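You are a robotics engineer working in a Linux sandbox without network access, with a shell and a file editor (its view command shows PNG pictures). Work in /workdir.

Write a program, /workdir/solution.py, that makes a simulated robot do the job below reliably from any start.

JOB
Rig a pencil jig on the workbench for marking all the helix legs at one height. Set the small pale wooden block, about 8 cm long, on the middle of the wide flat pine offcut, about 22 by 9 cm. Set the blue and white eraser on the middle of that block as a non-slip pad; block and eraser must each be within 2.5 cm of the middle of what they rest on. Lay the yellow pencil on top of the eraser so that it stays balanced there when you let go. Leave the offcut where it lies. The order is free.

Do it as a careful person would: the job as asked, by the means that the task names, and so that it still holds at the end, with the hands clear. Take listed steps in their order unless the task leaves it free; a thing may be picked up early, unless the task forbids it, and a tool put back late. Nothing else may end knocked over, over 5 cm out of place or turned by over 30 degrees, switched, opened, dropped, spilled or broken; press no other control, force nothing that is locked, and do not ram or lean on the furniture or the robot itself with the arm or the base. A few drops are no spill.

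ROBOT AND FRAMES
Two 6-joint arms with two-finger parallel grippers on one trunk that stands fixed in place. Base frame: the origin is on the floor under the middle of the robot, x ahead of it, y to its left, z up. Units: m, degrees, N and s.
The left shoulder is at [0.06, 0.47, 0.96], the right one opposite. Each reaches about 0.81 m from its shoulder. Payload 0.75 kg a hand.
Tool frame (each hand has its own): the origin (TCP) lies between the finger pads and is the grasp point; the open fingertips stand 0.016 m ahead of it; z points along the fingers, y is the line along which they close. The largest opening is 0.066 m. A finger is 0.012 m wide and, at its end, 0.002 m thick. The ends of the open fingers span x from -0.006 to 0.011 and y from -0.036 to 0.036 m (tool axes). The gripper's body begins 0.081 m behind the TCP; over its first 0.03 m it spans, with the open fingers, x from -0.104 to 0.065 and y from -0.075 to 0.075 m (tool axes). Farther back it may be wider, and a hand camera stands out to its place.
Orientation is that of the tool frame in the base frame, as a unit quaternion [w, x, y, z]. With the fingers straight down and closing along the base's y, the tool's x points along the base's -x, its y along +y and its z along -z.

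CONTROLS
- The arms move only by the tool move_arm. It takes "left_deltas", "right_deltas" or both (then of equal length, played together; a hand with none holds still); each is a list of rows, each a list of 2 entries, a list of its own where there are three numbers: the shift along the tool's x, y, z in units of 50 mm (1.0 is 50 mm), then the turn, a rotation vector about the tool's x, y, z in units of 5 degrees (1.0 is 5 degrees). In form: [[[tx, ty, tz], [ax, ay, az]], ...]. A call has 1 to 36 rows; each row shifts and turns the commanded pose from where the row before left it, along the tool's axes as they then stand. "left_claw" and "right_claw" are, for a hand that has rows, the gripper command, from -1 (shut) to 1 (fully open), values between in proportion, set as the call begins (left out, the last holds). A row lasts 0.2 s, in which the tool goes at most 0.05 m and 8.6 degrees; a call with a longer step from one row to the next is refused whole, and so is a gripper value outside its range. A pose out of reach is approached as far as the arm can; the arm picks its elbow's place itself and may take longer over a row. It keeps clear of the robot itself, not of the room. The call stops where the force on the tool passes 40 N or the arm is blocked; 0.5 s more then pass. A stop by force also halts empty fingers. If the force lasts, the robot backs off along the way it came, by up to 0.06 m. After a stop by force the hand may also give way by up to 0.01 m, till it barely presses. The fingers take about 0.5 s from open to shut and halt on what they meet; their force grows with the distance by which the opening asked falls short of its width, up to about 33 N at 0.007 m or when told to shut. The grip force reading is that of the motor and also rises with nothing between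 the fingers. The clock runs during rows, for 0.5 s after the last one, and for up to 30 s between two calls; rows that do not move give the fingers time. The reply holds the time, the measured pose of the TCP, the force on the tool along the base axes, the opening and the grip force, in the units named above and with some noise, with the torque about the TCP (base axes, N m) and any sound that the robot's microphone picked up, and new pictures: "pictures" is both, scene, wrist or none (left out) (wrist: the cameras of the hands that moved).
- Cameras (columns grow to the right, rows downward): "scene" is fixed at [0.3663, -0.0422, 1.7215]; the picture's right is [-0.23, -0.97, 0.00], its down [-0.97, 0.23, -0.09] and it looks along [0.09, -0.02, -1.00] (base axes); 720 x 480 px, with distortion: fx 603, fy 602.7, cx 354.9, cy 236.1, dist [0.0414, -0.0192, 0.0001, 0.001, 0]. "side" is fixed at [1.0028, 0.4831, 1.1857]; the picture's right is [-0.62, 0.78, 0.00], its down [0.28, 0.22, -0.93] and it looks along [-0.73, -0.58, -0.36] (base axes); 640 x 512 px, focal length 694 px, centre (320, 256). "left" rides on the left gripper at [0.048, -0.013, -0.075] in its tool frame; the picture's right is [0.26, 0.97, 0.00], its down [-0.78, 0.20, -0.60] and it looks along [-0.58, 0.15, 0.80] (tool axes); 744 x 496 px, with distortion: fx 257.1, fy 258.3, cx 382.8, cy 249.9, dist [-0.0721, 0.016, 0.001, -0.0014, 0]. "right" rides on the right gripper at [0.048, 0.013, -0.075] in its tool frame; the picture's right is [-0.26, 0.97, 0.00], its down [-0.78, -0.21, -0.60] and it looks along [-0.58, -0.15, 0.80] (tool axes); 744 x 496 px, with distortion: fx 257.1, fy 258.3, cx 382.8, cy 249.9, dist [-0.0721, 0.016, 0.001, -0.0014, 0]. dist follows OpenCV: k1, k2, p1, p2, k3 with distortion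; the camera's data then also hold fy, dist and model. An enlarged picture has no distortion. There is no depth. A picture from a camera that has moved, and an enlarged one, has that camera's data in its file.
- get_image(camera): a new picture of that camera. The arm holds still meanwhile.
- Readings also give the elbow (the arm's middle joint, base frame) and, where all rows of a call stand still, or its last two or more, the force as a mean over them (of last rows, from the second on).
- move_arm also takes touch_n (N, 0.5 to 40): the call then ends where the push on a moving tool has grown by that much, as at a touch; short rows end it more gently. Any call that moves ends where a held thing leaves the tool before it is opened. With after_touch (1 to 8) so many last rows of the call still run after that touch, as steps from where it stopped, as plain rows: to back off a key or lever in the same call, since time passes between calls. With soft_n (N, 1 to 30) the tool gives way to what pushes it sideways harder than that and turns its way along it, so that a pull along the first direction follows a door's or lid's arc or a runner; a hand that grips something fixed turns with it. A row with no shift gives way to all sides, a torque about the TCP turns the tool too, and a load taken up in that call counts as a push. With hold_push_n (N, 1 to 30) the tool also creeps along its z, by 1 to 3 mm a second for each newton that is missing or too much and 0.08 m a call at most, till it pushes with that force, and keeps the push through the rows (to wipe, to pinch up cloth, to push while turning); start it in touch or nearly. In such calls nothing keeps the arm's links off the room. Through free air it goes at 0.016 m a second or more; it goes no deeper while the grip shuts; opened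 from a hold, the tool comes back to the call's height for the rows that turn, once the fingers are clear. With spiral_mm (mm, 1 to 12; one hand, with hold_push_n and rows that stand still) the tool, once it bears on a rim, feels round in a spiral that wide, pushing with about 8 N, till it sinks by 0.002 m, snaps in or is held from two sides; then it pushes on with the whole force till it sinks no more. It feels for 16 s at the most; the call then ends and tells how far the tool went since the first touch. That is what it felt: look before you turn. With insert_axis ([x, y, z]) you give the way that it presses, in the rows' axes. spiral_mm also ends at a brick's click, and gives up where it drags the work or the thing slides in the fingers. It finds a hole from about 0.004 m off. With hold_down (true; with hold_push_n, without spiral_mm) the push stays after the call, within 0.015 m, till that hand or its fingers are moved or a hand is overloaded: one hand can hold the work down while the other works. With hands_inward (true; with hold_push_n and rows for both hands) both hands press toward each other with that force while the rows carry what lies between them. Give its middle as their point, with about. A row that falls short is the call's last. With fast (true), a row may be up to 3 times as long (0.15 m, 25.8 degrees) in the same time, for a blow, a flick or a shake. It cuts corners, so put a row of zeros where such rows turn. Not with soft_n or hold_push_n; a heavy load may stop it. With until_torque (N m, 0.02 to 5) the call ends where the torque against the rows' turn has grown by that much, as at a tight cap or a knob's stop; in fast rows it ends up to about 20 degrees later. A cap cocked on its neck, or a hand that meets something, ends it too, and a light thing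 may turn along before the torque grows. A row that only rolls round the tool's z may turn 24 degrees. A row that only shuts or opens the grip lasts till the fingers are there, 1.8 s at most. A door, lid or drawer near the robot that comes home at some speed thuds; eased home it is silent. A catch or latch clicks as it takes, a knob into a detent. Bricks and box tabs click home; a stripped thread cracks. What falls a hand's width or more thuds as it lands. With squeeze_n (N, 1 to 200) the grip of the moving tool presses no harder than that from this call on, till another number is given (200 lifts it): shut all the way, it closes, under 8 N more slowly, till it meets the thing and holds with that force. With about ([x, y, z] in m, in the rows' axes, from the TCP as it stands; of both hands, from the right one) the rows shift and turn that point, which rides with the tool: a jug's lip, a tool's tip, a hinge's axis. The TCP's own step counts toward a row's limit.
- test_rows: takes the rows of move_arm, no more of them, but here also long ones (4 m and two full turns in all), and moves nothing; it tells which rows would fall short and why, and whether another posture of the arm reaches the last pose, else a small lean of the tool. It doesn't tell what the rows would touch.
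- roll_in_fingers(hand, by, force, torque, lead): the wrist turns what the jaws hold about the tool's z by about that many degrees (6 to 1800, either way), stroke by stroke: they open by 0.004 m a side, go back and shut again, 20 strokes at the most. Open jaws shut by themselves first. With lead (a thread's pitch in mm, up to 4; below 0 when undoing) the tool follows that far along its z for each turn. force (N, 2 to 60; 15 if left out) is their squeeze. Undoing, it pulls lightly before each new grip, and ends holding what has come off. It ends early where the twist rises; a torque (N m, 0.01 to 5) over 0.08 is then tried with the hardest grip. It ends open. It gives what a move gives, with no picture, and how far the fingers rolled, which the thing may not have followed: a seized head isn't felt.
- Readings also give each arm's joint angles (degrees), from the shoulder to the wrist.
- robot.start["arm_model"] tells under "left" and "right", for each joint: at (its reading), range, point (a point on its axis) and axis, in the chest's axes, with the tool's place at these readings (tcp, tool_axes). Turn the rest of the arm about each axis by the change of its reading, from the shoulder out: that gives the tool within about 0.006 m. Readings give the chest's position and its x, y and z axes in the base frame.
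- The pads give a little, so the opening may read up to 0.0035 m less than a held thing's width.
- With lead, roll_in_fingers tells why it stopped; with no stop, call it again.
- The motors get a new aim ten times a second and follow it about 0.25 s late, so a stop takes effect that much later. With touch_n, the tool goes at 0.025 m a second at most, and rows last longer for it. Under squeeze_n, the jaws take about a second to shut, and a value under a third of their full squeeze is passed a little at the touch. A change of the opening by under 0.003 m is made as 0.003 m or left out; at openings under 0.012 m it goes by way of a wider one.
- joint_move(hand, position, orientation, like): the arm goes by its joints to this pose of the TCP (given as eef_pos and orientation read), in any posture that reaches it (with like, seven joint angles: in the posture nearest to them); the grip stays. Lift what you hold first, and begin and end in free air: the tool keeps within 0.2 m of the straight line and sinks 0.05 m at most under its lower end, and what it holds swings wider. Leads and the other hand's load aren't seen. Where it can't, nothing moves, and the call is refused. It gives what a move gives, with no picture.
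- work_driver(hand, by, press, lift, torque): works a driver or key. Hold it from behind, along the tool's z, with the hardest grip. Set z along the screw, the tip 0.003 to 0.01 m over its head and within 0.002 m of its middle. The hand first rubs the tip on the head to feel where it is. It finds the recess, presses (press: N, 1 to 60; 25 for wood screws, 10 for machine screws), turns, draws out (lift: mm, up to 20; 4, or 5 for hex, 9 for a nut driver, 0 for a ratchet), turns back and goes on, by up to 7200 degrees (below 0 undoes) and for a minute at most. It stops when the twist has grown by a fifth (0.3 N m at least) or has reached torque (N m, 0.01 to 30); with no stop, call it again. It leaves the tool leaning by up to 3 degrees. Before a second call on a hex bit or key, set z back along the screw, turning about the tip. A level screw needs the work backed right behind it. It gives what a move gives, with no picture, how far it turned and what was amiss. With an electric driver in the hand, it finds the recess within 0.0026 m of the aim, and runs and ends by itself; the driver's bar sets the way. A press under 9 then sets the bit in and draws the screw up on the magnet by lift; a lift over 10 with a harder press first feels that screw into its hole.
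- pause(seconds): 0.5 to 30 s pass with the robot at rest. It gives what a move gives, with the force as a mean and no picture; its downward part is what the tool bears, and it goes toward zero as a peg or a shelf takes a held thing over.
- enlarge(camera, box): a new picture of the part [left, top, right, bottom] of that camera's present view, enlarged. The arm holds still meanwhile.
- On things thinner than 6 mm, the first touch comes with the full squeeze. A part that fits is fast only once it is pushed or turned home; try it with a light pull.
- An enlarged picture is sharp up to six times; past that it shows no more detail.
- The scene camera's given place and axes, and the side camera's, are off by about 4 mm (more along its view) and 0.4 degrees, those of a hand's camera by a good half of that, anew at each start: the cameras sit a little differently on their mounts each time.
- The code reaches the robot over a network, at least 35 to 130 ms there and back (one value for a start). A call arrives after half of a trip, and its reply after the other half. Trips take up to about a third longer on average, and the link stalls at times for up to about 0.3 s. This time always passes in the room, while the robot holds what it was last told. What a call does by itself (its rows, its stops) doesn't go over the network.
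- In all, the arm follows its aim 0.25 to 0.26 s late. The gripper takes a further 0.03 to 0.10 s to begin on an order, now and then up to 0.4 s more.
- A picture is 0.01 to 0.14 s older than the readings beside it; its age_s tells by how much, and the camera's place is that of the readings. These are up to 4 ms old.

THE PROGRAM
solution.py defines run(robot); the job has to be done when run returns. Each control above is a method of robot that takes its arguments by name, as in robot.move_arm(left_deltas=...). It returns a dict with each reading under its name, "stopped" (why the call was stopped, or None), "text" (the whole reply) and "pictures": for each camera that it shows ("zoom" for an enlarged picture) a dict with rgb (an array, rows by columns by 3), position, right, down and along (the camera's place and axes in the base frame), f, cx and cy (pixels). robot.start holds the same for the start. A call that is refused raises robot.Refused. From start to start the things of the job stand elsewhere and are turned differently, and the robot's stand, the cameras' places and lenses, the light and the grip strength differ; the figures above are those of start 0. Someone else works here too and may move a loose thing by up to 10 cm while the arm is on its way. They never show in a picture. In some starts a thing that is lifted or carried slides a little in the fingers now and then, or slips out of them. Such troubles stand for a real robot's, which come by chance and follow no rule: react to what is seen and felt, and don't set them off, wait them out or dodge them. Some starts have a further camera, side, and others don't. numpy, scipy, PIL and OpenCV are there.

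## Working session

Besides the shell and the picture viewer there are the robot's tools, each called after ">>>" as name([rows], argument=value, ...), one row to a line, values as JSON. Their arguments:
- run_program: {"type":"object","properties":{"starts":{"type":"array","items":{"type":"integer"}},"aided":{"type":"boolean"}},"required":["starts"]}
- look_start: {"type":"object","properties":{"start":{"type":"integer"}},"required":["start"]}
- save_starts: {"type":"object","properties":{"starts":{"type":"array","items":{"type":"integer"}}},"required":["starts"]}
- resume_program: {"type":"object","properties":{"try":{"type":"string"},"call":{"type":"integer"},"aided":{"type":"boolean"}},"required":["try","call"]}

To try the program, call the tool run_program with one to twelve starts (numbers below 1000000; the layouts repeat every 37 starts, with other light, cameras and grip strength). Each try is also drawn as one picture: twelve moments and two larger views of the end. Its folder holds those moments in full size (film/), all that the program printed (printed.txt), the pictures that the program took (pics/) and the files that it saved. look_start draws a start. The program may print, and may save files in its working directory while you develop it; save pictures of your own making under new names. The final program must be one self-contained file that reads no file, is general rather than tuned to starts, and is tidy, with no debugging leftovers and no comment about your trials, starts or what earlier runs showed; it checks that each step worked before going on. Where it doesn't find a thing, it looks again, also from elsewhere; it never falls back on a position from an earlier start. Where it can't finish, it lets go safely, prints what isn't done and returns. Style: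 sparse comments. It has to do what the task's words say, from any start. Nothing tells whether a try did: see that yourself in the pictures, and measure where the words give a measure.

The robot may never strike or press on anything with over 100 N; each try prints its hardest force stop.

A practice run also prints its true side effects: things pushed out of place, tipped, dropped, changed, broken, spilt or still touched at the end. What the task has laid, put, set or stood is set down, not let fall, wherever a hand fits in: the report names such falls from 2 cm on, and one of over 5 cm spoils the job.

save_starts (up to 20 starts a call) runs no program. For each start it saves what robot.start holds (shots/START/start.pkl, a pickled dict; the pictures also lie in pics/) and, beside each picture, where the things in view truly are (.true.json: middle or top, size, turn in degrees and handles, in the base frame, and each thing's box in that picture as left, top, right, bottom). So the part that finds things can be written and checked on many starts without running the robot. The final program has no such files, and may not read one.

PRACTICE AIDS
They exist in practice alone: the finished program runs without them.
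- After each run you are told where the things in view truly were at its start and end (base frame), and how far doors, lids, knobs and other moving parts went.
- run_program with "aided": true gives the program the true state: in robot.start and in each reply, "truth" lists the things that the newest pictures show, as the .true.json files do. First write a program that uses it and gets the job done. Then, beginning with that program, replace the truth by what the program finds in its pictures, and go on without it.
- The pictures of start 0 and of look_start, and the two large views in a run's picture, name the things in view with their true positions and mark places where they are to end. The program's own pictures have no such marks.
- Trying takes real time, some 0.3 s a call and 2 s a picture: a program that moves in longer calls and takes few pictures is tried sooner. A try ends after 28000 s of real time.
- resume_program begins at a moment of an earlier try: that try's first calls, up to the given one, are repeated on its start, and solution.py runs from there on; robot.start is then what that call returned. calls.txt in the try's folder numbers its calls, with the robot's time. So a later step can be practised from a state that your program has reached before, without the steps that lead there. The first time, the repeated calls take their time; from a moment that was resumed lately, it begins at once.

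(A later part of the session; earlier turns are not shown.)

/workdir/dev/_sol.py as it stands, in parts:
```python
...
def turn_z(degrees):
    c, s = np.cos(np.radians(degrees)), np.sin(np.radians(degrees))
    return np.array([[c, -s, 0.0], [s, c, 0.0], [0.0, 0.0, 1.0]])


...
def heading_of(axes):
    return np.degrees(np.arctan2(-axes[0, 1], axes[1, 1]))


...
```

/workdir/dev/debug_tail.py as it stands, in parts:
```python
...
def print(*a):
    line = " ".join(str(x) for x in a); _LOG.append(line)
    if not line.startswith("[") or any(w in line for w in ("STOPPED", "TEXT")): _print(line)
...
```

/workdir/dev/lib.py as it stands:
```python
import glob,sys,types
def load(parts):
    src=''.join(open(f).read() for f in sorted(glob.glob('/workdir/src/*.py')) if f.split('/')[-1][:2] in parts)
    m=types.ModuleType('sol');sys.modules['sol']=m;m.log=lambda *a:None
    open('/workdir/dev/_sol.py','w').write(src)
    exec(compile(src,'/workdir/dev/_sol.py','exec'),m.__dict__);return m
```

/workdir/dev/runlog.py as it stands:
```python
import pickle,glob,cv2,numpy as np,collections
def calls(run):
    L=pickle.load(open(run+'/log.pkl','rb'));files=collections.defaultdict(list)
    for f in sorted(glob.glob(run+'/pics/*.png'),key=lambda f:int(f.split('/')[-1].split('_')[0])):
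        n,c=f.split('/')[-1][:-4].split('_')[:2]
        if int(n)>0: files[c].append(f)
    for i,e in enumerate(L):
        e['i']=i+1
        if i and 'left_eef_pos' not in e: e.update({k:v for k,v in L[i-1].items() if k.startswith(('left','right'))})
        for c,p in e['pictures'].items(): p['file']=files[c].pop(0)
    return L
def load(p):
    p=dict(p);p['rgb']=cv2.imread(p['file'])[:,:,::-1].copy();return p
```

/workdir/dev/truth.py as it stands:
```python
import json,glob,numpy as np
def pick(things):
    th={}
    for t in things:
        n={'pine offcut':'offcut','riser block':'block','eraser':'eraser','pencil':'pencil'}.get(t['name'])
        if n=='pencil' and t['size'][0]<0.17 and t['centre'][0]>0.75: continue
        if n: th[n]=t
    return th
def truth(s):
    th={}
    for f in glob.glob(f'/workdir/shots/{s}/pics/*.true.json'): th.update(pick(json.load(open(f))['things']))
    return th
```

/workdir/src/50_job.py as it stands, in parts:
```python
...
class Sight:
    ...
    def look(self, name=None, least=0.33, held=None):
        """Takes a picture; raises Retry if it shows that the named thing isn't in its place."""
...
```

```bash
cd /workdir/dev; cat > bias3.py <<'EOF'
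from runlog import *
from truth import pick
import lib,sys
S=lib.load(['00','10','20','30'])
R=S.Rotation
def pose(e,s): return np.array(e[s+'_eef_pos']),R.from_quat(np.roll(e[s+'_orientation'],-1)).as_matrix()
X=[]
for d in sorted(sum([glob.glob('/workdir/runs/'+a) for a in sys.argv[1:]],[])):
    L=calls(d);look=None
    for e in L:
        if 'fit' in e: look=e if e['fit']['holding'] and e['fit']['name'] else None;continue
        if look and e['call']=='get_image' and list(e['pictures'])[0] in('left','right'):
            f=look['fit'];s=list(e['pictures'])[0];P0,A0=pose(look,s);P1,A1=pose(e,s);t0,t1=pick(look['truth']),pick(e['truth']);n,b=f['holding'],f['name'];look=None
            if not all(k in t for k in(n,b) for t in(t0,t1)): continue
            H=S.turn_z(S.heading_of(A0));v=f['values'];rot=H.T@v[:3]
            dr=H.T@(P1-P0)*1000;dt=H.T@(np.array(t1[n]['centre'])-t0[n]['centre'])*1000
            fin=H.T@(np.array(t1[n]['centre'])-t1[b]['centre'])*1000
            print(d[-11:],s[0],n[:3],'rot',np.degrees(rot).round(1),'read',dr.round(1),'true-read',(dt-dr).round(1),'final',fin[:2].round(1))
            X.append([*np.degrees(rot[:2]),*dr,*(dt-dr),*fin[:2]])
X=np.array(X);ok=np.abs(X[:,9])<15;X=X[ok]
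print('final lat std',X[:,9].std(),'vs rot',np.polyfit(X[:,0],X[:,9],1),'resid',(X[:,9]-np.polyval(np.polyfit(X[:,0],X[:,9],1),X[:,0])).std())
print('true-read lat vs rot',np.polyfit(X[:,0],X[:,6],1),X[:,6].std())
print('read lat vs rot',np.polyfit(X[:,0],X[:,3],1))
print('final along',X[:,8].mean(),X[:,8].std(),np.polyfit(X[:,1],X[:,8],1))
EOF
python bias3.py '009_*' '010_*' '014_*'
```

```text
009_start13 r blo rot [ 2.2 -0.4  0.2] read [  1.9  -2.8 -19.8] true-read [-0.1  0.2  0.8] final [-1.6 -3.8]
009_start13 r era rot [2.2 0.  0.2] read [  3.1  -2.1 -16.4] true-read [ 0.4  0.  -1.6] final [ 1.2 -1.9]
009_start13 l pen rot [ 6.6 -1.  -4.6] read [  7.7  -6.8 -21.9] true-read [-0.5 -0.2 -0.1] final [3.2 1.6]
009_start14 r blo rot [-1.  -0.1 -0.9] read [ -0.7   0.4 -24.8] true-read [0.  0.3 0.8] final [-0.7  0.7]
009_start14 r era rot [-0.6  0.1 -0.7] read [  0.6   1.7 -20.9] true-read [ 0.1 -1.  -0.1] final [ 1.4 -0. ]
009_start14 r pen rot [ 0.  -0.1 -1.9] read [  6.9   3.5 -21.1] true-read [ 0.2 -0.6  0.1] final [0.  1.4]
009_start16 r blo rot [-0.6 -1.5  0.7] read [  0.3  -0.3 -28.8] true-read [ 1.6 -0.2 -0.2] final [ 5.5 -2.5]
009_start16 r era rot [-2.7 -1.7 -1. ] read [ -2.1   1.3 -15.5] true-read [ 0.3 -0.6 -0.5] final [-3.3 -5.1]
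009_start16 r pen rot [-1.2 -1.9  0.2] read [  1.4   5.1 -20.9] true-read [ 1.  -1.8 -0.1] final [-3.4 -2.9]
009_start17 l blo rot [ 3.4 -1.5 -3. ] read [  2.5  -4.7 -24.1] true-read [0.9 0.9 0.1] final [4.8 1.6]
009_start17 l era rot [ 3.2 -1.9 -2.6] read [  0.9  -4.7 -20.7] true-read [0.3 0.7 0.7] final [6.7 0.4]
009_start17 l pen rot [ 2.3 -1.2 -3.6] read [  6.   -5.4 -26.5] true-read [ 0.1  0.9 -0.5] final [-1.7 -1. ]
009_start20 l blo rot [ 1.4  1.8 -0.3] read [ -0.7  -0.9 -28.9] true-read [ 0.2 -0.4  0.9] final [-1.5 -1.7]
009_start20 l era rot [ 0.8  1.3 -0.9] read [  4.3  -1.5 -22. ] true-read [ 0.3 -0.5  1. ] final [ 2.4 -2.1]
009_start20 l pen rot [ 1.6  2.3 -0.1] read [  1.4   0.1 -28.4] true-read [-0.6  0.4  0.4] final [-2.2 -0.1]
009_start23 l blo rot [ 1.4 -0.3 -1.4] read [ -2.2  -1.7 -22.7] true-read [-0.4 -0.  -0.3] final [-2.2  0.4]
009_start23 l era rot [ 1.9 -0.6 -0.6] read [  2.7  -7.  -27.7] true-read [0.2 0.3 0.7] final [ 15.6 -20.2]
009_start24 r blo rot [ 3.  -2.1 -3. ] read [  1.8  -3.6 -28.4] true-read [-0.3 -0.1 -0.6] final [3.7 1.5]
009_start24 r era rot [ 2.9 -1.9 -3.1] read [  0.7  -3.  -19.9] true-read [1.4 0.6 0.9] final [2.4 2.1]
009_start24 l pen rot [-2.2  0.1 -0.1] read [ -2.3   2.5 -25.2] true-read [ 0.  -0.8  0.2] final [-1.7 -2.3]
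009_start25 r blo rot [-0.9 -1.   1.8] read [  6.   -4.7 -15.2] true-read [-0.2 -0.6  0.2] final [ 2.6 -4.7]
009_start25 r era rot [-1.2 -0.7  2.4] read [  0.4   1.  -16.8] true-read [-0.6 -0.1 -0.2] final [-1.2  0.7]
009_start25 l pen rot [1.3 0.6 1.5] read [  0.5   2.  -29.6] true-read [ 0.2  0.1 -0.4] final [2.  0.3]
009_start26 l blo rot [ 2.2 -0.3 -2. ] read [  3.6  -1.8 -25.8] true-read [ 0.5  0.7 -0.2] final [6.5 2.7]
009_start26 l era rot [ 1.6  0.1 -2.5] read [  1.2  -1.  -18.7] true-read [0.9 0.  0.7] final [-3.4  1.2]
009_start26 l pen rot [ 1.8  0.9 -3.7] read [  8.8  -2.7 -25.9] true-read [0.2 0.8 0.9] final [ 6.4 -0.1]
009_start27 r blo rot [ 2.5 -0.7 -1.4] read [  1.6  -2.1 -26.3] true-read [0.  0.9 0.3] final [2.4 3.2]
009_start27 r era rot [ 2.6 -1.  -1.1] read [  1.4  -3.  -15.1] true-read [0.  0.1 0.1] final [2.1 2.1]
009_start27 r pen rot [ 3.5 -0.8 -0.1] read [  3.   -0.6 -23.6] true-read [ 0.6  1.3 -0.4] final [1.4 2.8]
009_start28 l blo rot [-0.9 -0.6 -0.2] read [  1.6   1.5 -27.6] true-read [1.  0.  0.6] final [ 0.5 -0.9]
009_start28 l era rot [-0.7 -1.5  0.1] read [  1.1   0.3 -22.7] true-read [-0.2  0.2 -0.3] final [ 4.1 -1.1]
009_start28 l pen rot [-0.8 -1.3  1.9] read [  2.9   1.5 -22.6] true-read [ 0.1 -0.8  0.6] final [4.5 0.3]
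009_start29 r blo rot [ 3.   0.3 -2.9] read [ -1.8  -2.5 -24.3] true-read [-0.4  0.4  0.3] final [0.  2.8]
009_start29 r era rot [ 3.1  0.6 -2.8] read [  0.9  -0.8 -15.2] true-read [1.2 0.1 0.2] final [1.4 4.2]
009_start29 l pen rot [ 2.1 -0.4 -3. ] read [  6.1   0.3 -22.2] true-read [-0.  -0.1  1.2] final [ 3.6 -3.5]
010_start23 l blo rot [ 1.3 -0.2 -1.4] read [ -1.4  -3.6 -18.6] true-read [-0.7 -0.1 -0.4] final [-3.2  0.2]
010_start23 l era rot [ 0.7  0.1 -1.2] read [  0.9   1.4 -26.9] true-read [-0.1 -0.3 -0.1] final [7.9 1.1]
010_start23 l pen rot [ 0.5 -0.2 -1.4] read [ -2.2  -3.1 -27.4] true-read [ 0.6 -0.1  0.4] final [-5.8 -1.8]
010_start30 l blo rot [-1.8 -0.2  0.7] read [  1.3   3.2 -26.7] true-read [ 0.1 -0.3 -0.3] final [2.1 0.7]
010_start30 l era rot [-1.9 -0.2  1. ] read [  1.6  -0.  -26.4] true-read [ 0.4 -0.3 -0.6] final [ 5.  -0.7]
010_start30 l pen rot [-1.1 -0.7  1.8] read [ -1.7  -2.1 -21.9] true-read [ 0.4  0.2 -0.1] final [-3.1 -0.6]
010_start31 l blo rot [-1.6  0.6  1.2] read [ -2.   -3.9 -27.5] true-read [ 0.5 -0.3  0.5] final [-2.7 -2.4]
010_start31 l era rot [-1.   1.1  0.9] read [  0.7   5.5 -22.3] true-read [0.5 0.7 0.3] final [1.9 1.3]
010_start31 l pen rot [-1.1  1.   0.4] read [ 10.6   0.2 -22.5] true-read [-0.5  0.1  0.5] final [8.1 0. ]
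010_start32 r blo rot [-1.  -1.   0.6] read [  0.8  -4.2 -22.3] true-read [ 0.  -0.2  0.3] final [-3.3 -4.3]
010_start32 r era rot [-0.3 -1.   1.1] read [ -1.1  -2.5 -21.7] true-read [0.9 0.5 0.7] final [ 2.4 -4.4]
010_start32 l pen rot [-0.1  0.1  1.4] read [  2.8   0.  -19. ] true-read [0.7 0.7 2. ] final [-0.2 -3.2]
010_start33 l blo rot [-4.   1.1  2.5] read [  3.    4.3 -23.8] true-read [-1.  -1.3 -0.2] final [-0.5 -1.3]
010_start33 l era rot [-4.5  0.3  2.3] read [  1.8   4.1 -21. ] true-read [ 1.1 -1.2 -0. ] final [0. 0.]
010_start33 l pen rot [-4.3  0.2  2.6] read [  9.6   3.8 -25. ] true-read [ 0.  -0.4  1. ] final [4.  1.2]
010_start34 l blo rot [-2.  -2.4 -1.3] read [  0.3   4.  -31.1] true-read [-1.4 -0.2  1.1] final [3.6 2. ]
010_start34 l era rot [-1.8 -3.1 -0.9] read [  0.5   0.  -23.8] true-read [-0.2 -0.9 -0.2] final [ 6.7 -0.5]
010_start34 l pen rot [-1.3 -3.  -1.2] read [  3.4  -0.9 -25.2] true-read [ 0.5 -0.8  0.2] final [-4.6 -1.9]
010_start35 r blo rot [-1.6 -0.4  2.2] read [  0.4   3.9 -21.3] true-read [1.2 0.1 0.3] final [-2.4 -2.1]
010_start35 r era rot [-3.1 -0.5  2.3] read [  2.9  -0.1 -20.9] true-read [ 0.3  0.3 -0.1] final [ 7.5 -2.3]
010_start35 l pen rot [-1.2 -2.8  2.3] read [  6.5   4.3 -23.9] true-read [ 0.1 -0.4 -0.1] final [0.6 3.1]
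010_start36 l blo rot [ 3.  -3.1 -2.3] read [ -0.   -3.9 -27.3] true-read [0.2 0.8 0.3] final [4.9 2.8]
010_start36 l era rot [ 3.8 -2.7 -1.9] read [ -1.1  -6.1 -20.2] true-read [0.4 0.1 1.2] final [6.8 2.3]
010_start36 l pen rot [ 3.4 -2.2 -0.8] read [ -2.2  -2.7 -25.7] true-read [0.4 0.1 0.7] final [4.5 5. ]
014_start37 l blo rot [-3.4 -3.5  1.7] read [  0.5  -0.6 -29.7] true-read [ 0.9  0.3 -0.3] final [11.4 -3.8]
014_start37 l era rot [-3.2 -3.6  2.3] read [ -2.2  -1.3 -25.1] true-read [-0.2 -0.5  0.1] final [ 2.7 -6.8]
014_start37 l pen rot [-2.4 -3.2  3.8] read [ -0.1   0.2 -23. ] true-read [ 0.1 -0.2 -3. ] final [-31.8  -0.8]
014_start37 l pen rot [-1.9 -2.8  5. ] read [ -0.5  -2.  -28.5] true-read [ 0.5  0.6 -0.5] final [-0.  -2.8]
014_start38 r blo rot [-1.6 -2.6  3.5] read [  1.1   3.  -30. ] true-read [ 0.9 -0.6  0. ] final [ 5.2 -3.2]
014_start38 r era rot [-2.8 -3.   2.5] read [  3.5   2.5 -17.1] true-read [ 0.5 -0.5 -0.9] final [-5.4 -2.1]
014_start38 r pen rot [-2.9 -2.6  2. ] read [ -1.8  -0.7 -24.4] true-read [ 0.6 -0.9  0.4] final [-1.4 -5.2]
014_start38 r pen rot [-2.9 -3.   1.9] read [  0.8   0.9 -24. ] true-read [-0.2 -0.1 -0. ] final [ 1.2 -3.4]
014_start39 l blo rot [-0.2  0.2 -1.9] read [  3.3  -1.2 -32.3] true-read [1.7 0.6 0.3] final [8.4 3. ]
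014_start40 r blo rot [2.4 3.  1.2] read [  6.3  -1.  -22.1] true-read [-0.1 -0.2  0.1] final [-0.1  1. ]
014_start40 l era rot [ 3.3 -1.4  4. ] read [  0.   -2.3 -24.4] true-read [ 0.4  0.1 -0.6] final [-2.4  2.7]
014_start40 l pen rot [ 2.9 -1.1  2.3] read [ -0.5  -4.2 -22.2] true-read [0.7 1.1 0.2] final [-4.4 -0.9]
014_start41 l blo rot [-6.   1.   4.5] read [  2.9   3.8 -29.4] true-read [ 0.4 -0.8 -0.6] final [ 3.1 -7.5]
014_start41 l era rot [-6.1 -0.6  4.2] read [  0.4   2.1 -23.1] true-read [ 0.5 -1.7  0.1] final [ 1.3 -8.1]
014_start41 l pen rot [-5.6 -1.   4. ] read [  0.9   2.8 -22.8] true-read [-0.2 -0.1 -0.2] final [-3.  -2.9]
014_start42 l blo rot [ 1.4 -1.6  0.5] read [  3.8  -0.4 -30.4] true-read [-0.3 -0.3 -0.6] final [ 5.  -0.7]
014_start42 l era rot [ 1.1 -2.4  0.4] read [  2.   -1.5 -27.2] true-read [-0.2 -0.9 -0.8] final [ 1.8 -2.4]
014_start42 l pen rot [ 1.  -2.3  0.6] read [  1.8  -1.4 -24.7] true-read [0.2 0.4 0.7] final [-1. -2.]
014_start43 l blo rot [-2.  -2.4  0.7] read [  2.6  -1.5 -29.5] true-read [-0.1  0.1 -0.5] final [ 6.4 -4.5]
014_start43 l era rot [-1.8 -3.1  0.3] read [  2.1  -0.4 -25.8] true-read [ 0.1  0.3 -0.2] final [ 2.8 -4.2]
014_start43 l pen rot [-1.9 -2.9  1.4] read [  2.5  -0.2 -29.7] true-read [ 1.1 -0.5 -0.3] final [ 4.7 -3.5]
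014_start44 l blo rot [ 2.  -1.3 -2.5] read [  1.   -4.8 -28. ] true-read [-0.7  0.3  1. ] final [ 2.9 -3.4]
014_start44 l era rot [ 1.9 -1.3 -2.6] read [  0.8  -2.1 -26.3] true-read [0.7 0.4 1.3] final [ 3.3 -2.4]
014_start44 l pen rot [ 1.3 -0.9 -2.8] read [ -1.5  -1.8 -24.3] true-read [ 0.3 -1.   0.3] final [ 3.3 -2.5]
014_start60 l blo rot [ 1.4 -0.3 -1.3] read [ -2.5  -1.3 -28.7] true-read [ 0.9 -0.2 -0.3] final [ 0.3 -1. ]
014_start60 l era rot [ 0.7  0.1 -1.6] read [  2.    1.  -23.8] true-read [ 0.9  0.4 -0.2] final [5.9 0.8]
014_start60 l pen rot [ 1.4 -0.3 -1.4] read [  0.3   1.4 -24.4] true-read [ 0.5 -0.2  0.4] final [-2.1  0.7]
014_start66 r blo rot [ 2.5  0.7 -2.8] read [  2.6  -1.6 -16.3] true-read [0.3 0.6 0.3] final [3.4 1.2]
014_start66 r era rot [ 2.9  0.8 -2.8] read [  3.7  -1.6 -19.7] true-read [0.5 0.2 0.7] final [2.1 2.1]
014_start66 l pen rot [ 2.2 -0.7 -2.6] read [  7.1  -1.5 -22.9] true-read [-0.1  0.6 -0.1] final [ 0.3 -5.1]
final lat std 2.6782249280097963 vs rot [ 0.60846264 -0.90587855] resid 2.2049334217723286
true-read lat vs rot [ 0.12852176 -0.0699325 ] 0.6004315222991383
read lat vs rot [-0.70756042 -0.52661065]
final along 1.2491859595296355 5.013586242969759 [0.08870358 1.32681724]
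```

```bash
cd /workdir && ls && wc -l src/*.py dev/*.py && cat src/00_head.py src/10_vision.py
```

```text
dev
pics
runs
shots
solution.py
src
start0
    79 src/00_head.py
   300 src/10_vision.py
   186 src/20_survey.py
   180 src/30_arm.py
   221 src/40_plan.py
   306 src/50_job.py
   745 dev/_sol.py
    10 dev/a1.py
    16 dev/a2.py
    11 dev/a3.py
    14 dev/a4.py
    17 dev/a5.py
    90 dev/aided_task.py
    32 dev/bias.py
    12 dev/bias2.py
    24 dev/bias3.py
     7 dev/build.py
    20 dev/crops.py
    71 dev/debug_tail.py
    13 dev/easestat.py
    11 dev/edgeprof.py
    26 dev/edgestat.py
    13 dev/edgetest.py
    12 dev/edgeview.py
    12 dev/gripforce.py
    34 dev/handtest.py
    11 dev/held.py
    10 dev/held2.py
    21 dev/kin.py
    38 dev/lagdata.py
    36 dev/lagfit.py
     1 dev/layouts.py
     6 dev/lib.py
    17 dev/looks.py
    19 dev/p2.py
    24 dev/plantest.py
    15 dev/plot.py
     8 dev/reach.py
    30 dev/refset.py
    18 dev/replay.py
    13 dev/runlog.py
    11 dev/scenarios.py
    33 dev/seqtest.py
    27 dev/slides.py
  1387 dev/sol_010.py
    24 dev/summ.py
    36 dev/surveytest.py
    21 dev/tips.py
    40 dev/trouble_tail.py
    47 dev/truepose.py
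    12 dev/truth.py
    24 dev/viz.py
    22 dev/zoomblock.py
  4413 total
"""Rigs the pencil jig: block on the offcut, eraser on the block, yellow pencil on the eraser."""
from collections import namedtuple
from contextlib import suppress
from dataclasses import dataclass, replace

import cv2
import numpy as np
from scipy.spatial.transform import Rotation

BENCH_Z = 0.80
SIZES = {"offcut": (0.220, 0.089, 0.019), "block": (0.076, 0.038, 0.038),
         "eraser": (0.062, 0.022, 0.012), "pencil": (0.180, 0.008, 0.007)}
STEPS = (("block", "offcut"), ("eraser", "block"), ("pencil", "eraser"))
SIDES = ("left", "right")
UP = np.array([0.0, 0.0, 1.0])


class Retry(Exception):
    """A step didn't work out; the bench has to be looked over again."""

    def __init__(self, message, lost=None):
        super().__init__(message)
        self.lost = lost


def turn_z(degrees):
    c, s = np.cos(np.radians(degrees)), np.sin(np.radians(degrees))
    return np.array([[c, -s, 0.0], [s, c, 0.0], [0.0, 0.0, 1.0]])


def wrap(degrees, period=360.0):
    return (degrees + period / 2) % period - period / 2


def bearing(vector):
    return np.degrees(np.arctan2(vector[1], vector[0]))


@dataclass
class Thing:
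    name: str
    centre: np.ndarray
    yaw: float
    size: np.ndarray
    pitch: float = 0.0
    rests_on: str = "bench"

    @property
    def axes(self):
        c, s = np.cos(np.radians(self.pitch)), np.sin(np.radians(self.pitch))
        return turn_z(self.yaw) @ np.array([[c, 0.0, -s], [0.0, 1.0, 0.0], [s, 0.0, c]])

    @property
    def top(self):
        return self.centre[2] + self.size[2] / 2

    @property
    def foot(self):
        return self.centre[2] - self.size[2] / 2

    @property
    def on_its_side(self):
        return self.size[2] > SIZES[self.name][2]

    def rim(self):
        """Points along both long sides."""
        return self.world(np.array([(x, y, 0) for x in np.linspace(-0.5, 0.5, 13) for y in (-0.5, 0.5)]) * self.size)

    def local(self, points):
        return (points - self.centre) @ self.axes

    def world(self, points):
        return points @ self.axes.T + self.centre

    def distance(self, points, dims=3):
        """Signed distance to the thing's box (dims=3) or its footprint (dims=2)."""
        d = (np.abs(self.local(points)) - self.size / 2)[..., :dims]
        return np.linalg.norm(np.maximum(d, 0), axis=-1) + np.minimum(d.max(axis=-1), 0)


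# ---------------------------------------------------------------- fitting outlines to pictures

SLEEVE_LENGTH, SLEEVE_SHIFT = 0.038, -0.010
YELLOW_LENGTH, PENCIL_RADIUS = 0.142, 0.0037
PALE, BLUE, YELLOW, FAINT, AGAINST_PALE = range(5)
EDGE_GAINS = np.array([[11.0, 2.5, 2.5, 18.0, 0.15, 0.5], [2.5, 0.0, 0.0, 3.0, 0.0, 0.5], [-2.5, 0.0, 0.0, -4.0, 0.0, 0.5],
                       [0.0, 0.0, 4.0, 0.0, 1.0, 0.5], [-3.0, 0.0, 6.0, 18.0, 0.0, -0.5]], np.float32)
WORK_AREA = (0.34, 0.84, -0.50, 0.58)


def plane_grid(cell, z):
    x0, x1, y0, y1 = WORK_AREA
    x, y = np.meshgrid(np.arange(x0, x1, cell), np.arange(y0, y1, cell), indexing="ij")
    return np.stack([x, y, np.full_like(x, z)], -1)


def edge_likeness(light, blue, tint, kinds):
    """From -1 to 1: how well inward steps in brightness and blueness, at this blueness, suit each kind of edge."""
    gains = EDGE_GAINS[kinds]
    x = gains[..., 0] * blue + gains[..., 1] * light + gains[..., 2] * np.abs(light)
    x = x * np.clip(gains[..., 3] * (tint + gains[..., 5] * blue) + gains[..., 4], 0.1, 1.0)
    return x / (1 + np.abs(x))


class View:
    """A picture with its camera, as brightness and colour ratios relative to the bench."""

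    def __init__(self, picture):
        self.position = np.array(picture["position"], float)
        self.axes = np.array([picture["right"], picture["down"], picture["along"]], float)
        self.focal = np.array([picture["f"], picture.get("fy", picture["f"])], float)
        self.middle = np.array([picture["cx"], picture["cy"]], float)
        self.dist = np.zeros(5) if picture.get("dist") is None else np.array(picture["dist"], float)
        rgb = np.asarray(picture["rgb"], np.float32)[..., :3] + 12
        self.shape = rgb.shape[:2]
        self.colour = np.log(np.dstack([rgb.mean(axis=2), rgb[..., 2] / rgb[..., 1], rgb[..., 0] / rgb[..., 1]]))
        smooth = cv2.GaussianBlur(self.colour, (0, 0), 0.8)
        pixels = self.project(plane_grid(0.005, BENCH_Z)[12:72].reshape(-1, 3))
        pixels = pixels[self.inside(pixels)]
        samples = self.sample(smooth, pixels) if len(pixels) > 50 else smooth[::8, ::8].reshape(-1, 3)
        bench = np.median(samples[samples[:, 0] > np.percentile(samples[:, 0], 85) - 0.4], axis=0)
        self.colour -= bench
        self.light, self.blue, self.red = np.moveaxis(smooth - bench, 2, 0)
        self.sleeve = (self.blue - self.red > np.maximum(0.56, 0.3 - 0.5 * self.light)) & (self.red < -0.15) & (self.light > -1.6)
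        self.yellow = (self.blue < -0.28) & (np.abs(self.red) < 0.2) & (self.light > -0.9)
        self.hidden = np.zeros(self.shape, bool)
        self.slopes = {}

    @staticmethod
    def grown(mask, pixels):
        kernel = cv2.getStructuringElement(cv2.MORPH_ELLIPSE, (2 * pixels + 1,) * 2)
        return cv2.dilate(mask.astype(np.uint8), kernel) > 0

    def hide(self, mask, margin):
        self.hidden |= self.grown(mask, margin)
        self.slopes = {}

    def hide_fingers(self):
        dark = (self.light < -0.85) & (self.blue > -0.3) & ~self.grown(self.sleeve, 2)
        self.hide(~self.grown(~dark, 2), 5)

    def project(self, points):
        c = (points - self.position) @ self.axes.T
        depth = np.maximum(c[..., 2], 1e-4)
        x, y = np.clip(c[..., 0] / depth, -9, 9), np.clip(c[..., 1] / depth, -9, 9)
        k1, k2, p1, p2, k3 = self.dist
        r = np.minimum(x * x + y * y, 4.0)
        gain = 1 + r * (k1 + r * (k2 + r * k3))
        x, y = x * gain + 2 * p1 * x * y + p2 * (r + 2 * x * x), y * gain + 2 * p2 * x * y + p1 * (r + 2 * y * y)
        return np.stack([x, y], -1) * self.focal + self.middle

    def silhouette(self, thing, margin):
        corners = np.array([(x, y, z) for x in np.linspace(-1, 1, 9) for y in (-1, 1) for z in (-1, 1)])
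        pixels = self.project(thing.world(corners * (thing.size / 2 + margin)))
        return cv2.fillConvexPoly(np.zeros(self.shape, np.uint8), cv2.convexHull(pixels.astype(np.int32)), 1) > 0

    def inside(self, pixels, border=2):
        return np.all((pixels >= border) & (pixels <= np.array(self.shape[::-1]) - 1 - border), axis=-1)

    @staticmethod
    def sample(image, pixels, outside=0.0):
        count = pixels[..., 0].size
        table = np.zeros((count // 1024 + 1, 1024, 2), np.float32)
        table.reshape(-1, 2)[:count] = pixels.reshape(-1, 2)
        values = cv2.remap(image.astype(np.float32, copy=False), table, None, cv2.INTER_LINEAR, borderValue=(outside,) * 4)
        return values.reshape(-1, *image.shape[2:])[:count].reshape(pixels.shape[:-1] + image.shape[2:])

    def slope(self, blur):
        """Gradients of brightness and blueness as step heights; blueness; and how much isn't hidden."""
        if blur not in self.slopes:
            weight = (~self.hidden).astype(np.float32)[..., None]
            cover = np.maximum(cv2.GaussianBlur(weight, (0, 0), blur)[..., None], 1e-3)
            smooth = cv2.GaussianBlur(np.clip(self.colour[..., :2], -0.9, 0.9) * weight, (0, 0), blur) / cover
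            down, right = np.gradient(smooth, axis=(0, 1))
            steps = np.dstack([right, down]) * weight * np.float32(2.5 * np.hypot(blur, 1.0))
            self.slopes[blur] = steps, np.dstack([smooth[..., 1], weight])
        return self.slopes[blur]

    def evidence(self, pixels, normals, kinds, blur, expected=0.0):
        steps, levels = (self.sample(image, pixels) for image in self.slope(blur))
        light = steps[..., 0] * normals[..., 0] + steps[..., 2] * normals[..., 1]
        blue = steps[..., 1] * normals[..., 0] + steps[..., 3] * normals[..., 1]
        return edge_likeness(light, blue, levels[..., 0], kinds) - expected * levels[..., 1]


def box_edges(box, eye):
    """Edges of a box that face the eye: both ends, a point on their inner side, and whether top or outline."""
    half, seen = box.size / 2, box.local(eye)
    for along in range(3):
        a, b = [axis for axis in range(3) if axis != along]
        for sa in (-1, 1):
            for sb in (-1, 1):
                facing = (sa * seen[a] > half[a], sb * seen[b] > half[b])
                if any(facing):
                    ends = np.zeros((2, 3))
                    ends[:, along], ends[:, a], ends[:, b] = (-half[along], half[along]), sa * half[a], sb * half[b]
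                    top = b == 2 and sb == 1 and facing[1]
                    inner = ends.mean(axis=0) * ([0, 0, 1] if top else 0.0)
                    yield box.world(ends), box.world(inner), top, not all(facing)


def sleeve_of(eraser):
    return replace(eraser, centre=eraser.world(np.array([SLEEVE_SHIFT, 0, 0])), size=np.r_[SLEEVE_LENGTH, eraser.size[1:]])


def model_edges(thing, eye):
    """The edges by which a thing is known: ends, a point on their inner side, kind, kind before the offcut, and weight."""
    if thing.name == "pencil":
        ends = thing.world(np.array([[-0.5, 0, 0], [0.5, 0, 0]]) * YELLOW_LENGTH)
        across = np.cross(ends[1] - ends[0], thing.centre - eye)
        across *= PENCIL_RADIUS / np.linalg.norm(across)
        for sign in (-1, 1):
            yield ends + sign * across, thing.centre, YELLOW, YELLOW, 1.0
        for end in ends:
            yield end + np.outer([-0.6, 0.6], across), thing.centre, YELLOW, YELLOW, 2.0
    elif thing.name == "eraser":
        for ends, inner, top, outline in box_edges(sleeve_of(thing), eye):
            lengthwise = np.ptp(thing.local(ends)[:, 0]) > SLEEVE_LENGTH / 2
            if outline if lengthwise else top:
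                yield ends, inner, BLUE, BLUE, 1.5
        length = thing.size[0] / 2 - SLEEVE_SHIFT - SLEEVE_LENGTH / 2 - 0.001
        white = replace(thing, centre=thing.world(np.array([SLEEVE_SHIFT + (SLEEVE_LENGTH + length) / 2, 0, 0])),
                        size=np.r_[length, thing.size[1:] - 0.001])
        for ends, inner, top, _ in box_edges(white, eye):
            if top and white.local(ends)[:, 0].max() > 0:
                yield ends, inner, PALE, PALE, 0.7
    else:
        for ends, inner, top, outline in box_edges(replace(thing, size=thing.size - [0.001, 0.001, 0.0]), eye):
            kind = PALE if top else FAINT
            yield ends, inner, kind, AGAINST_PALE if outline else kind, 1.0 if top else 0.5


def behind(points, eye, thing):
    """Which points the thing hides from the eye."""
    start, ray = thing.local(eye), thing.local(points) - thing.local(eye)
    ray = np.where(np.abs(ray) < 1e-9, 1e-9, ray)
    half = thing.size / 2 + [0.0015, 0.0015, 0.0]
    near, far = np.sort([(-half - start) / ray, (half - start) / ray], axis=0)
    return (near.max(axis=1) < far.min(axis=1)) & (near.max(axis=1) < 0.995)


def doubts(things, camera=(0.0, 0.0)):
    """Covariance of the camera's turn and shift, and of each thing's place, height and yaw."""
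    sigmas = np.r_[[np.radians(camera[0])] * 3, [camera[1]] * 3,
                   np.ravel([(place, place, height, np.radians(yaw)) for place, height, yaw in things])]
    return np.diag(sigmas ** 2 + 1e-12)


class Fit:
    """Fits known things to a picture, letting each of them and the camera's pose vary within their doubts."""

    def __init__(self, view, things, covariance, mean=0.0, pivot=np.zeros(3), screens=()):
        self.view, self.things, self.pivot = view, things, pivot
        self.screens = list(things) + list(screens)
        self.mean, self.spread = mean, np.linalg.cholesky(covariance)
        self.state = np.zeros(len(covariance))
        self.information = np.eye(len(covariance))
        self.outline()

    def values(self, states=None):
        return self.mean + (self.state if states is None else states) @ self.spread.T

    def covariance(self):
        return self.spread @ np.linalg.solve(self.information, self.spread.T)

    def outline(self):
        """Points along the edges that are in sight at the present state."""
        eye = self.turn().T @ (self.view.position - self.pivot - self.values()[3:6]) + self.pivot
        rows, number = [np.zeros((0, 9))], 0
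        for index, thing in enumerate(self.things):
            for ends, inner, kind, kind_before_offcut, weight in model_edges(thing, eye):
                line = np.linspace(ends[0], ends[1], 200)[8:-8]
                pixels = self.view.project(self.place(self.state[None], line, np.full(len(line), index))[0])
                seen = self.view.inside(pixels, -25)
                kinds = np.full(len(line), kind)
                for other in self.screens:
                    if other is not thing:
                        seen &= ~behind(line, eye, other)
                        if other.name == "offcut":
                            kinds[behind(2 * line - eye, eye, other)] = kind_before_offcut
                tangent = np.gradient(pixels, axis=0)
                run = np.cumsum(np.linalg.norm(tangent, axis=1) * seen)
                number += 1
                if run[-1] < 1.5:
                    continue
                count = int(np.clip(run[-1] / 5, 2, 14))
                pick = np.searchsorted(run, (np.arange(count) + 0.5) / count * run[-1])
                normals = tangent[pick, ::-1] * [1, -1] / np.linalg.norm(tangent[pick], axis=1)[:, None]
                step = line[pick] + 0.02 * (inner - line[pick])
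                inward = self.view.project(self.place(self.state[None], step, np.full(count, index))[0]) - pixels[pick]
                normals *= np.sign((normals * inward).sum())
                rows.append(np.c_[line[pick], normals, kinds[pick], np.tile([weight, index, number], (count, 1))])
        rows = np.vstack(rows)
        self.points, self.normals, self.weights = rows[:, :3], rows[:, 3:5], rows[:, 6]
        self.kinds, self.owners, self.edges = rows[:, [5, 7, 8]].astype(int).T

    def place(self, states, points, owners):
        """Where points of the things lie in the frame in which the camera's pose was read, for each state."""
        values = self.values(states)
        own = values[:, 6:].reshape(len(states), -1, 4)[:, owners]
        arms = points - np.array([thing.centre for thing in self.things])[owners]
        sin, cos = np.sin(own[..., 3:]), np.cos(own[..., 3:])
        moved = points + own[..., :3] + sin * np.cross(UP, arms) + (cos - 1) * arms * [1, 1, 0]
        turns = Rotation.from_rotvec(values[:, :3]).as_matrix()
        return (moved - self.pivot) @ np.swapaxes(turns, 1, 2) + self.pivot + values[:, None, 3:6]

    def pixels(self, states):
        return self.view.project(self.place(states, self.points, self.owners))

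    def score(self, states, blur):
        evidence = self.view.evidence(self.pixels(states), self.normals, self.kinds, blur, expected=0.2)
        return evidence @ self.weights - 0.5 * (states ** 2).sum(axis=1)

    def settle(self, states, windows):
        """Gauss-Newton steps toward the best edge within each window (pixels) along the normals."""
        unit = np.eye(len(self.state))
        for window in windows:
            nudged = self.pixels(np.vstack([states[0], states[0] + 0.01 * unit]))
            jacobian = ((nudged[1:] - nudged[0]) * self.normals).sum(axis=-1).T / 0.01
            offsets = np.linspace(-window, window, 15)
            probes = self.pixels(states)[:, :, None] + offsets[:, None] * self.normals[:, None]
            evidence = self.view.evidence(probes, self.normals[:, None], self.kinds[:, None], 2.0 if window > 5 else 1.0)
            pull = np.exp(25 * (evidence - 0.12 * (offsets / window) ** 2))
            gap = (pull * offsets).sum(axis=-1) / pull.sum(axis=-1)
            trust = strength = np.clip(evidence.max(axis=-1) - 0.1, 0, 1) ** 2 * self.weights
            for _ in range(3):
                weighted = trust[:, :, None] * jacobian
                normal = np.swapaxes(weighted, 1, 2) @ jacobian
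                change = np.linalg.solve(normal + unit, (np.einsum("kmi,km->ki", weighted, gap) - states)[..., None])[..., 0]
                trust = strength / (1 + ((gap - change @ jacobian.T) / (0.25 * window)) ** 2)
            states = states + change
        self.information = unit + 0.2 * normal[0]
        return states

    def solve(self, tries=0):
        if not len(self.points):
            return self
        states = self.state[None]
        if tries:
            random = np.random.default_rng(0)
            for spread, blur, keep in ((1.0, 8.0, 64), (0.35, 4.0, 64), (0.15, 4.0, 16)):
                cloud = states[random.integers(len(states), size=tries)] + spread * random.normal(size=(tries, len(self.state)))
                cloud = np.vstack([states, cloud])
                scores = np.concatenate([self.score(part, blur) for part in np.array_split(cloud, tries // 250 + 1)])
                states = cloud[np.argsort(-scores)[:keep]]
                if spread == 1.0:
                    states = self.settle(np.vstack([states, self.state]), (14, 10))
            states = self.settle(np.vstack([states, self.state]), (10, 7))
        states = self.settle(states, (5, 3.5))
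        self.state = states[self.score(states, 1.0).argmax()]
        self.outline()
        if len(self.points):
            self.state = self.settle(self.state[None], (5, 3.5, 2.5))[0]
        return self

    def quality(self, index=0):
        """How well a thing's clear edges show; not a number where too few of them are in sight."""
        if not len(self.points):
            return np.nan
        pixels = self.pixels(self.state[None])[0]
        probes = pixels[:, None] + np.array([-1.0, 0.0, 1.0])[:, None] * self.normals[:, None]
        evidence = self.view.evidence(probes, self.normals[:, None], self.kinds[:, None], 1.0).max(axis=1)
        shown = self.view.inside(pixels) & (self.view.sample(self.view.grown(self.view.hidden, 2), pixels) < 0.5)
        usable = shown & (self.owners == index) & (self.kinds != FAINT)
        if len(np.unique(self.edges[usable])) < 2 or usable.sum() < 6:
            return np.nan
        return float(np.average(evidence[usable], weights=self.weights[usable]))

    def turn(self):
        return Rotation.from_rotvec(self.values()[:3]).as_matrix()

    def thing(self, index=0):
        """A thing as it lies in the frame in which the camera's pose was read."""
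        thing = self.things[index]
        centre, ahead = self.place(self.state[None], thing.world(np.array([[0, 0, 0], [0.01, 0, 0]])), [index] * 2)[0]
        return replace(thing, centre=centre, yaw=thing.yaw + wrap(bearing(ahead - centre) - thing.yaw))

    def as_read(self, point):
        return self.turn() @ (point - self.pivot) + self.pivot + self.values()[3:6]
```

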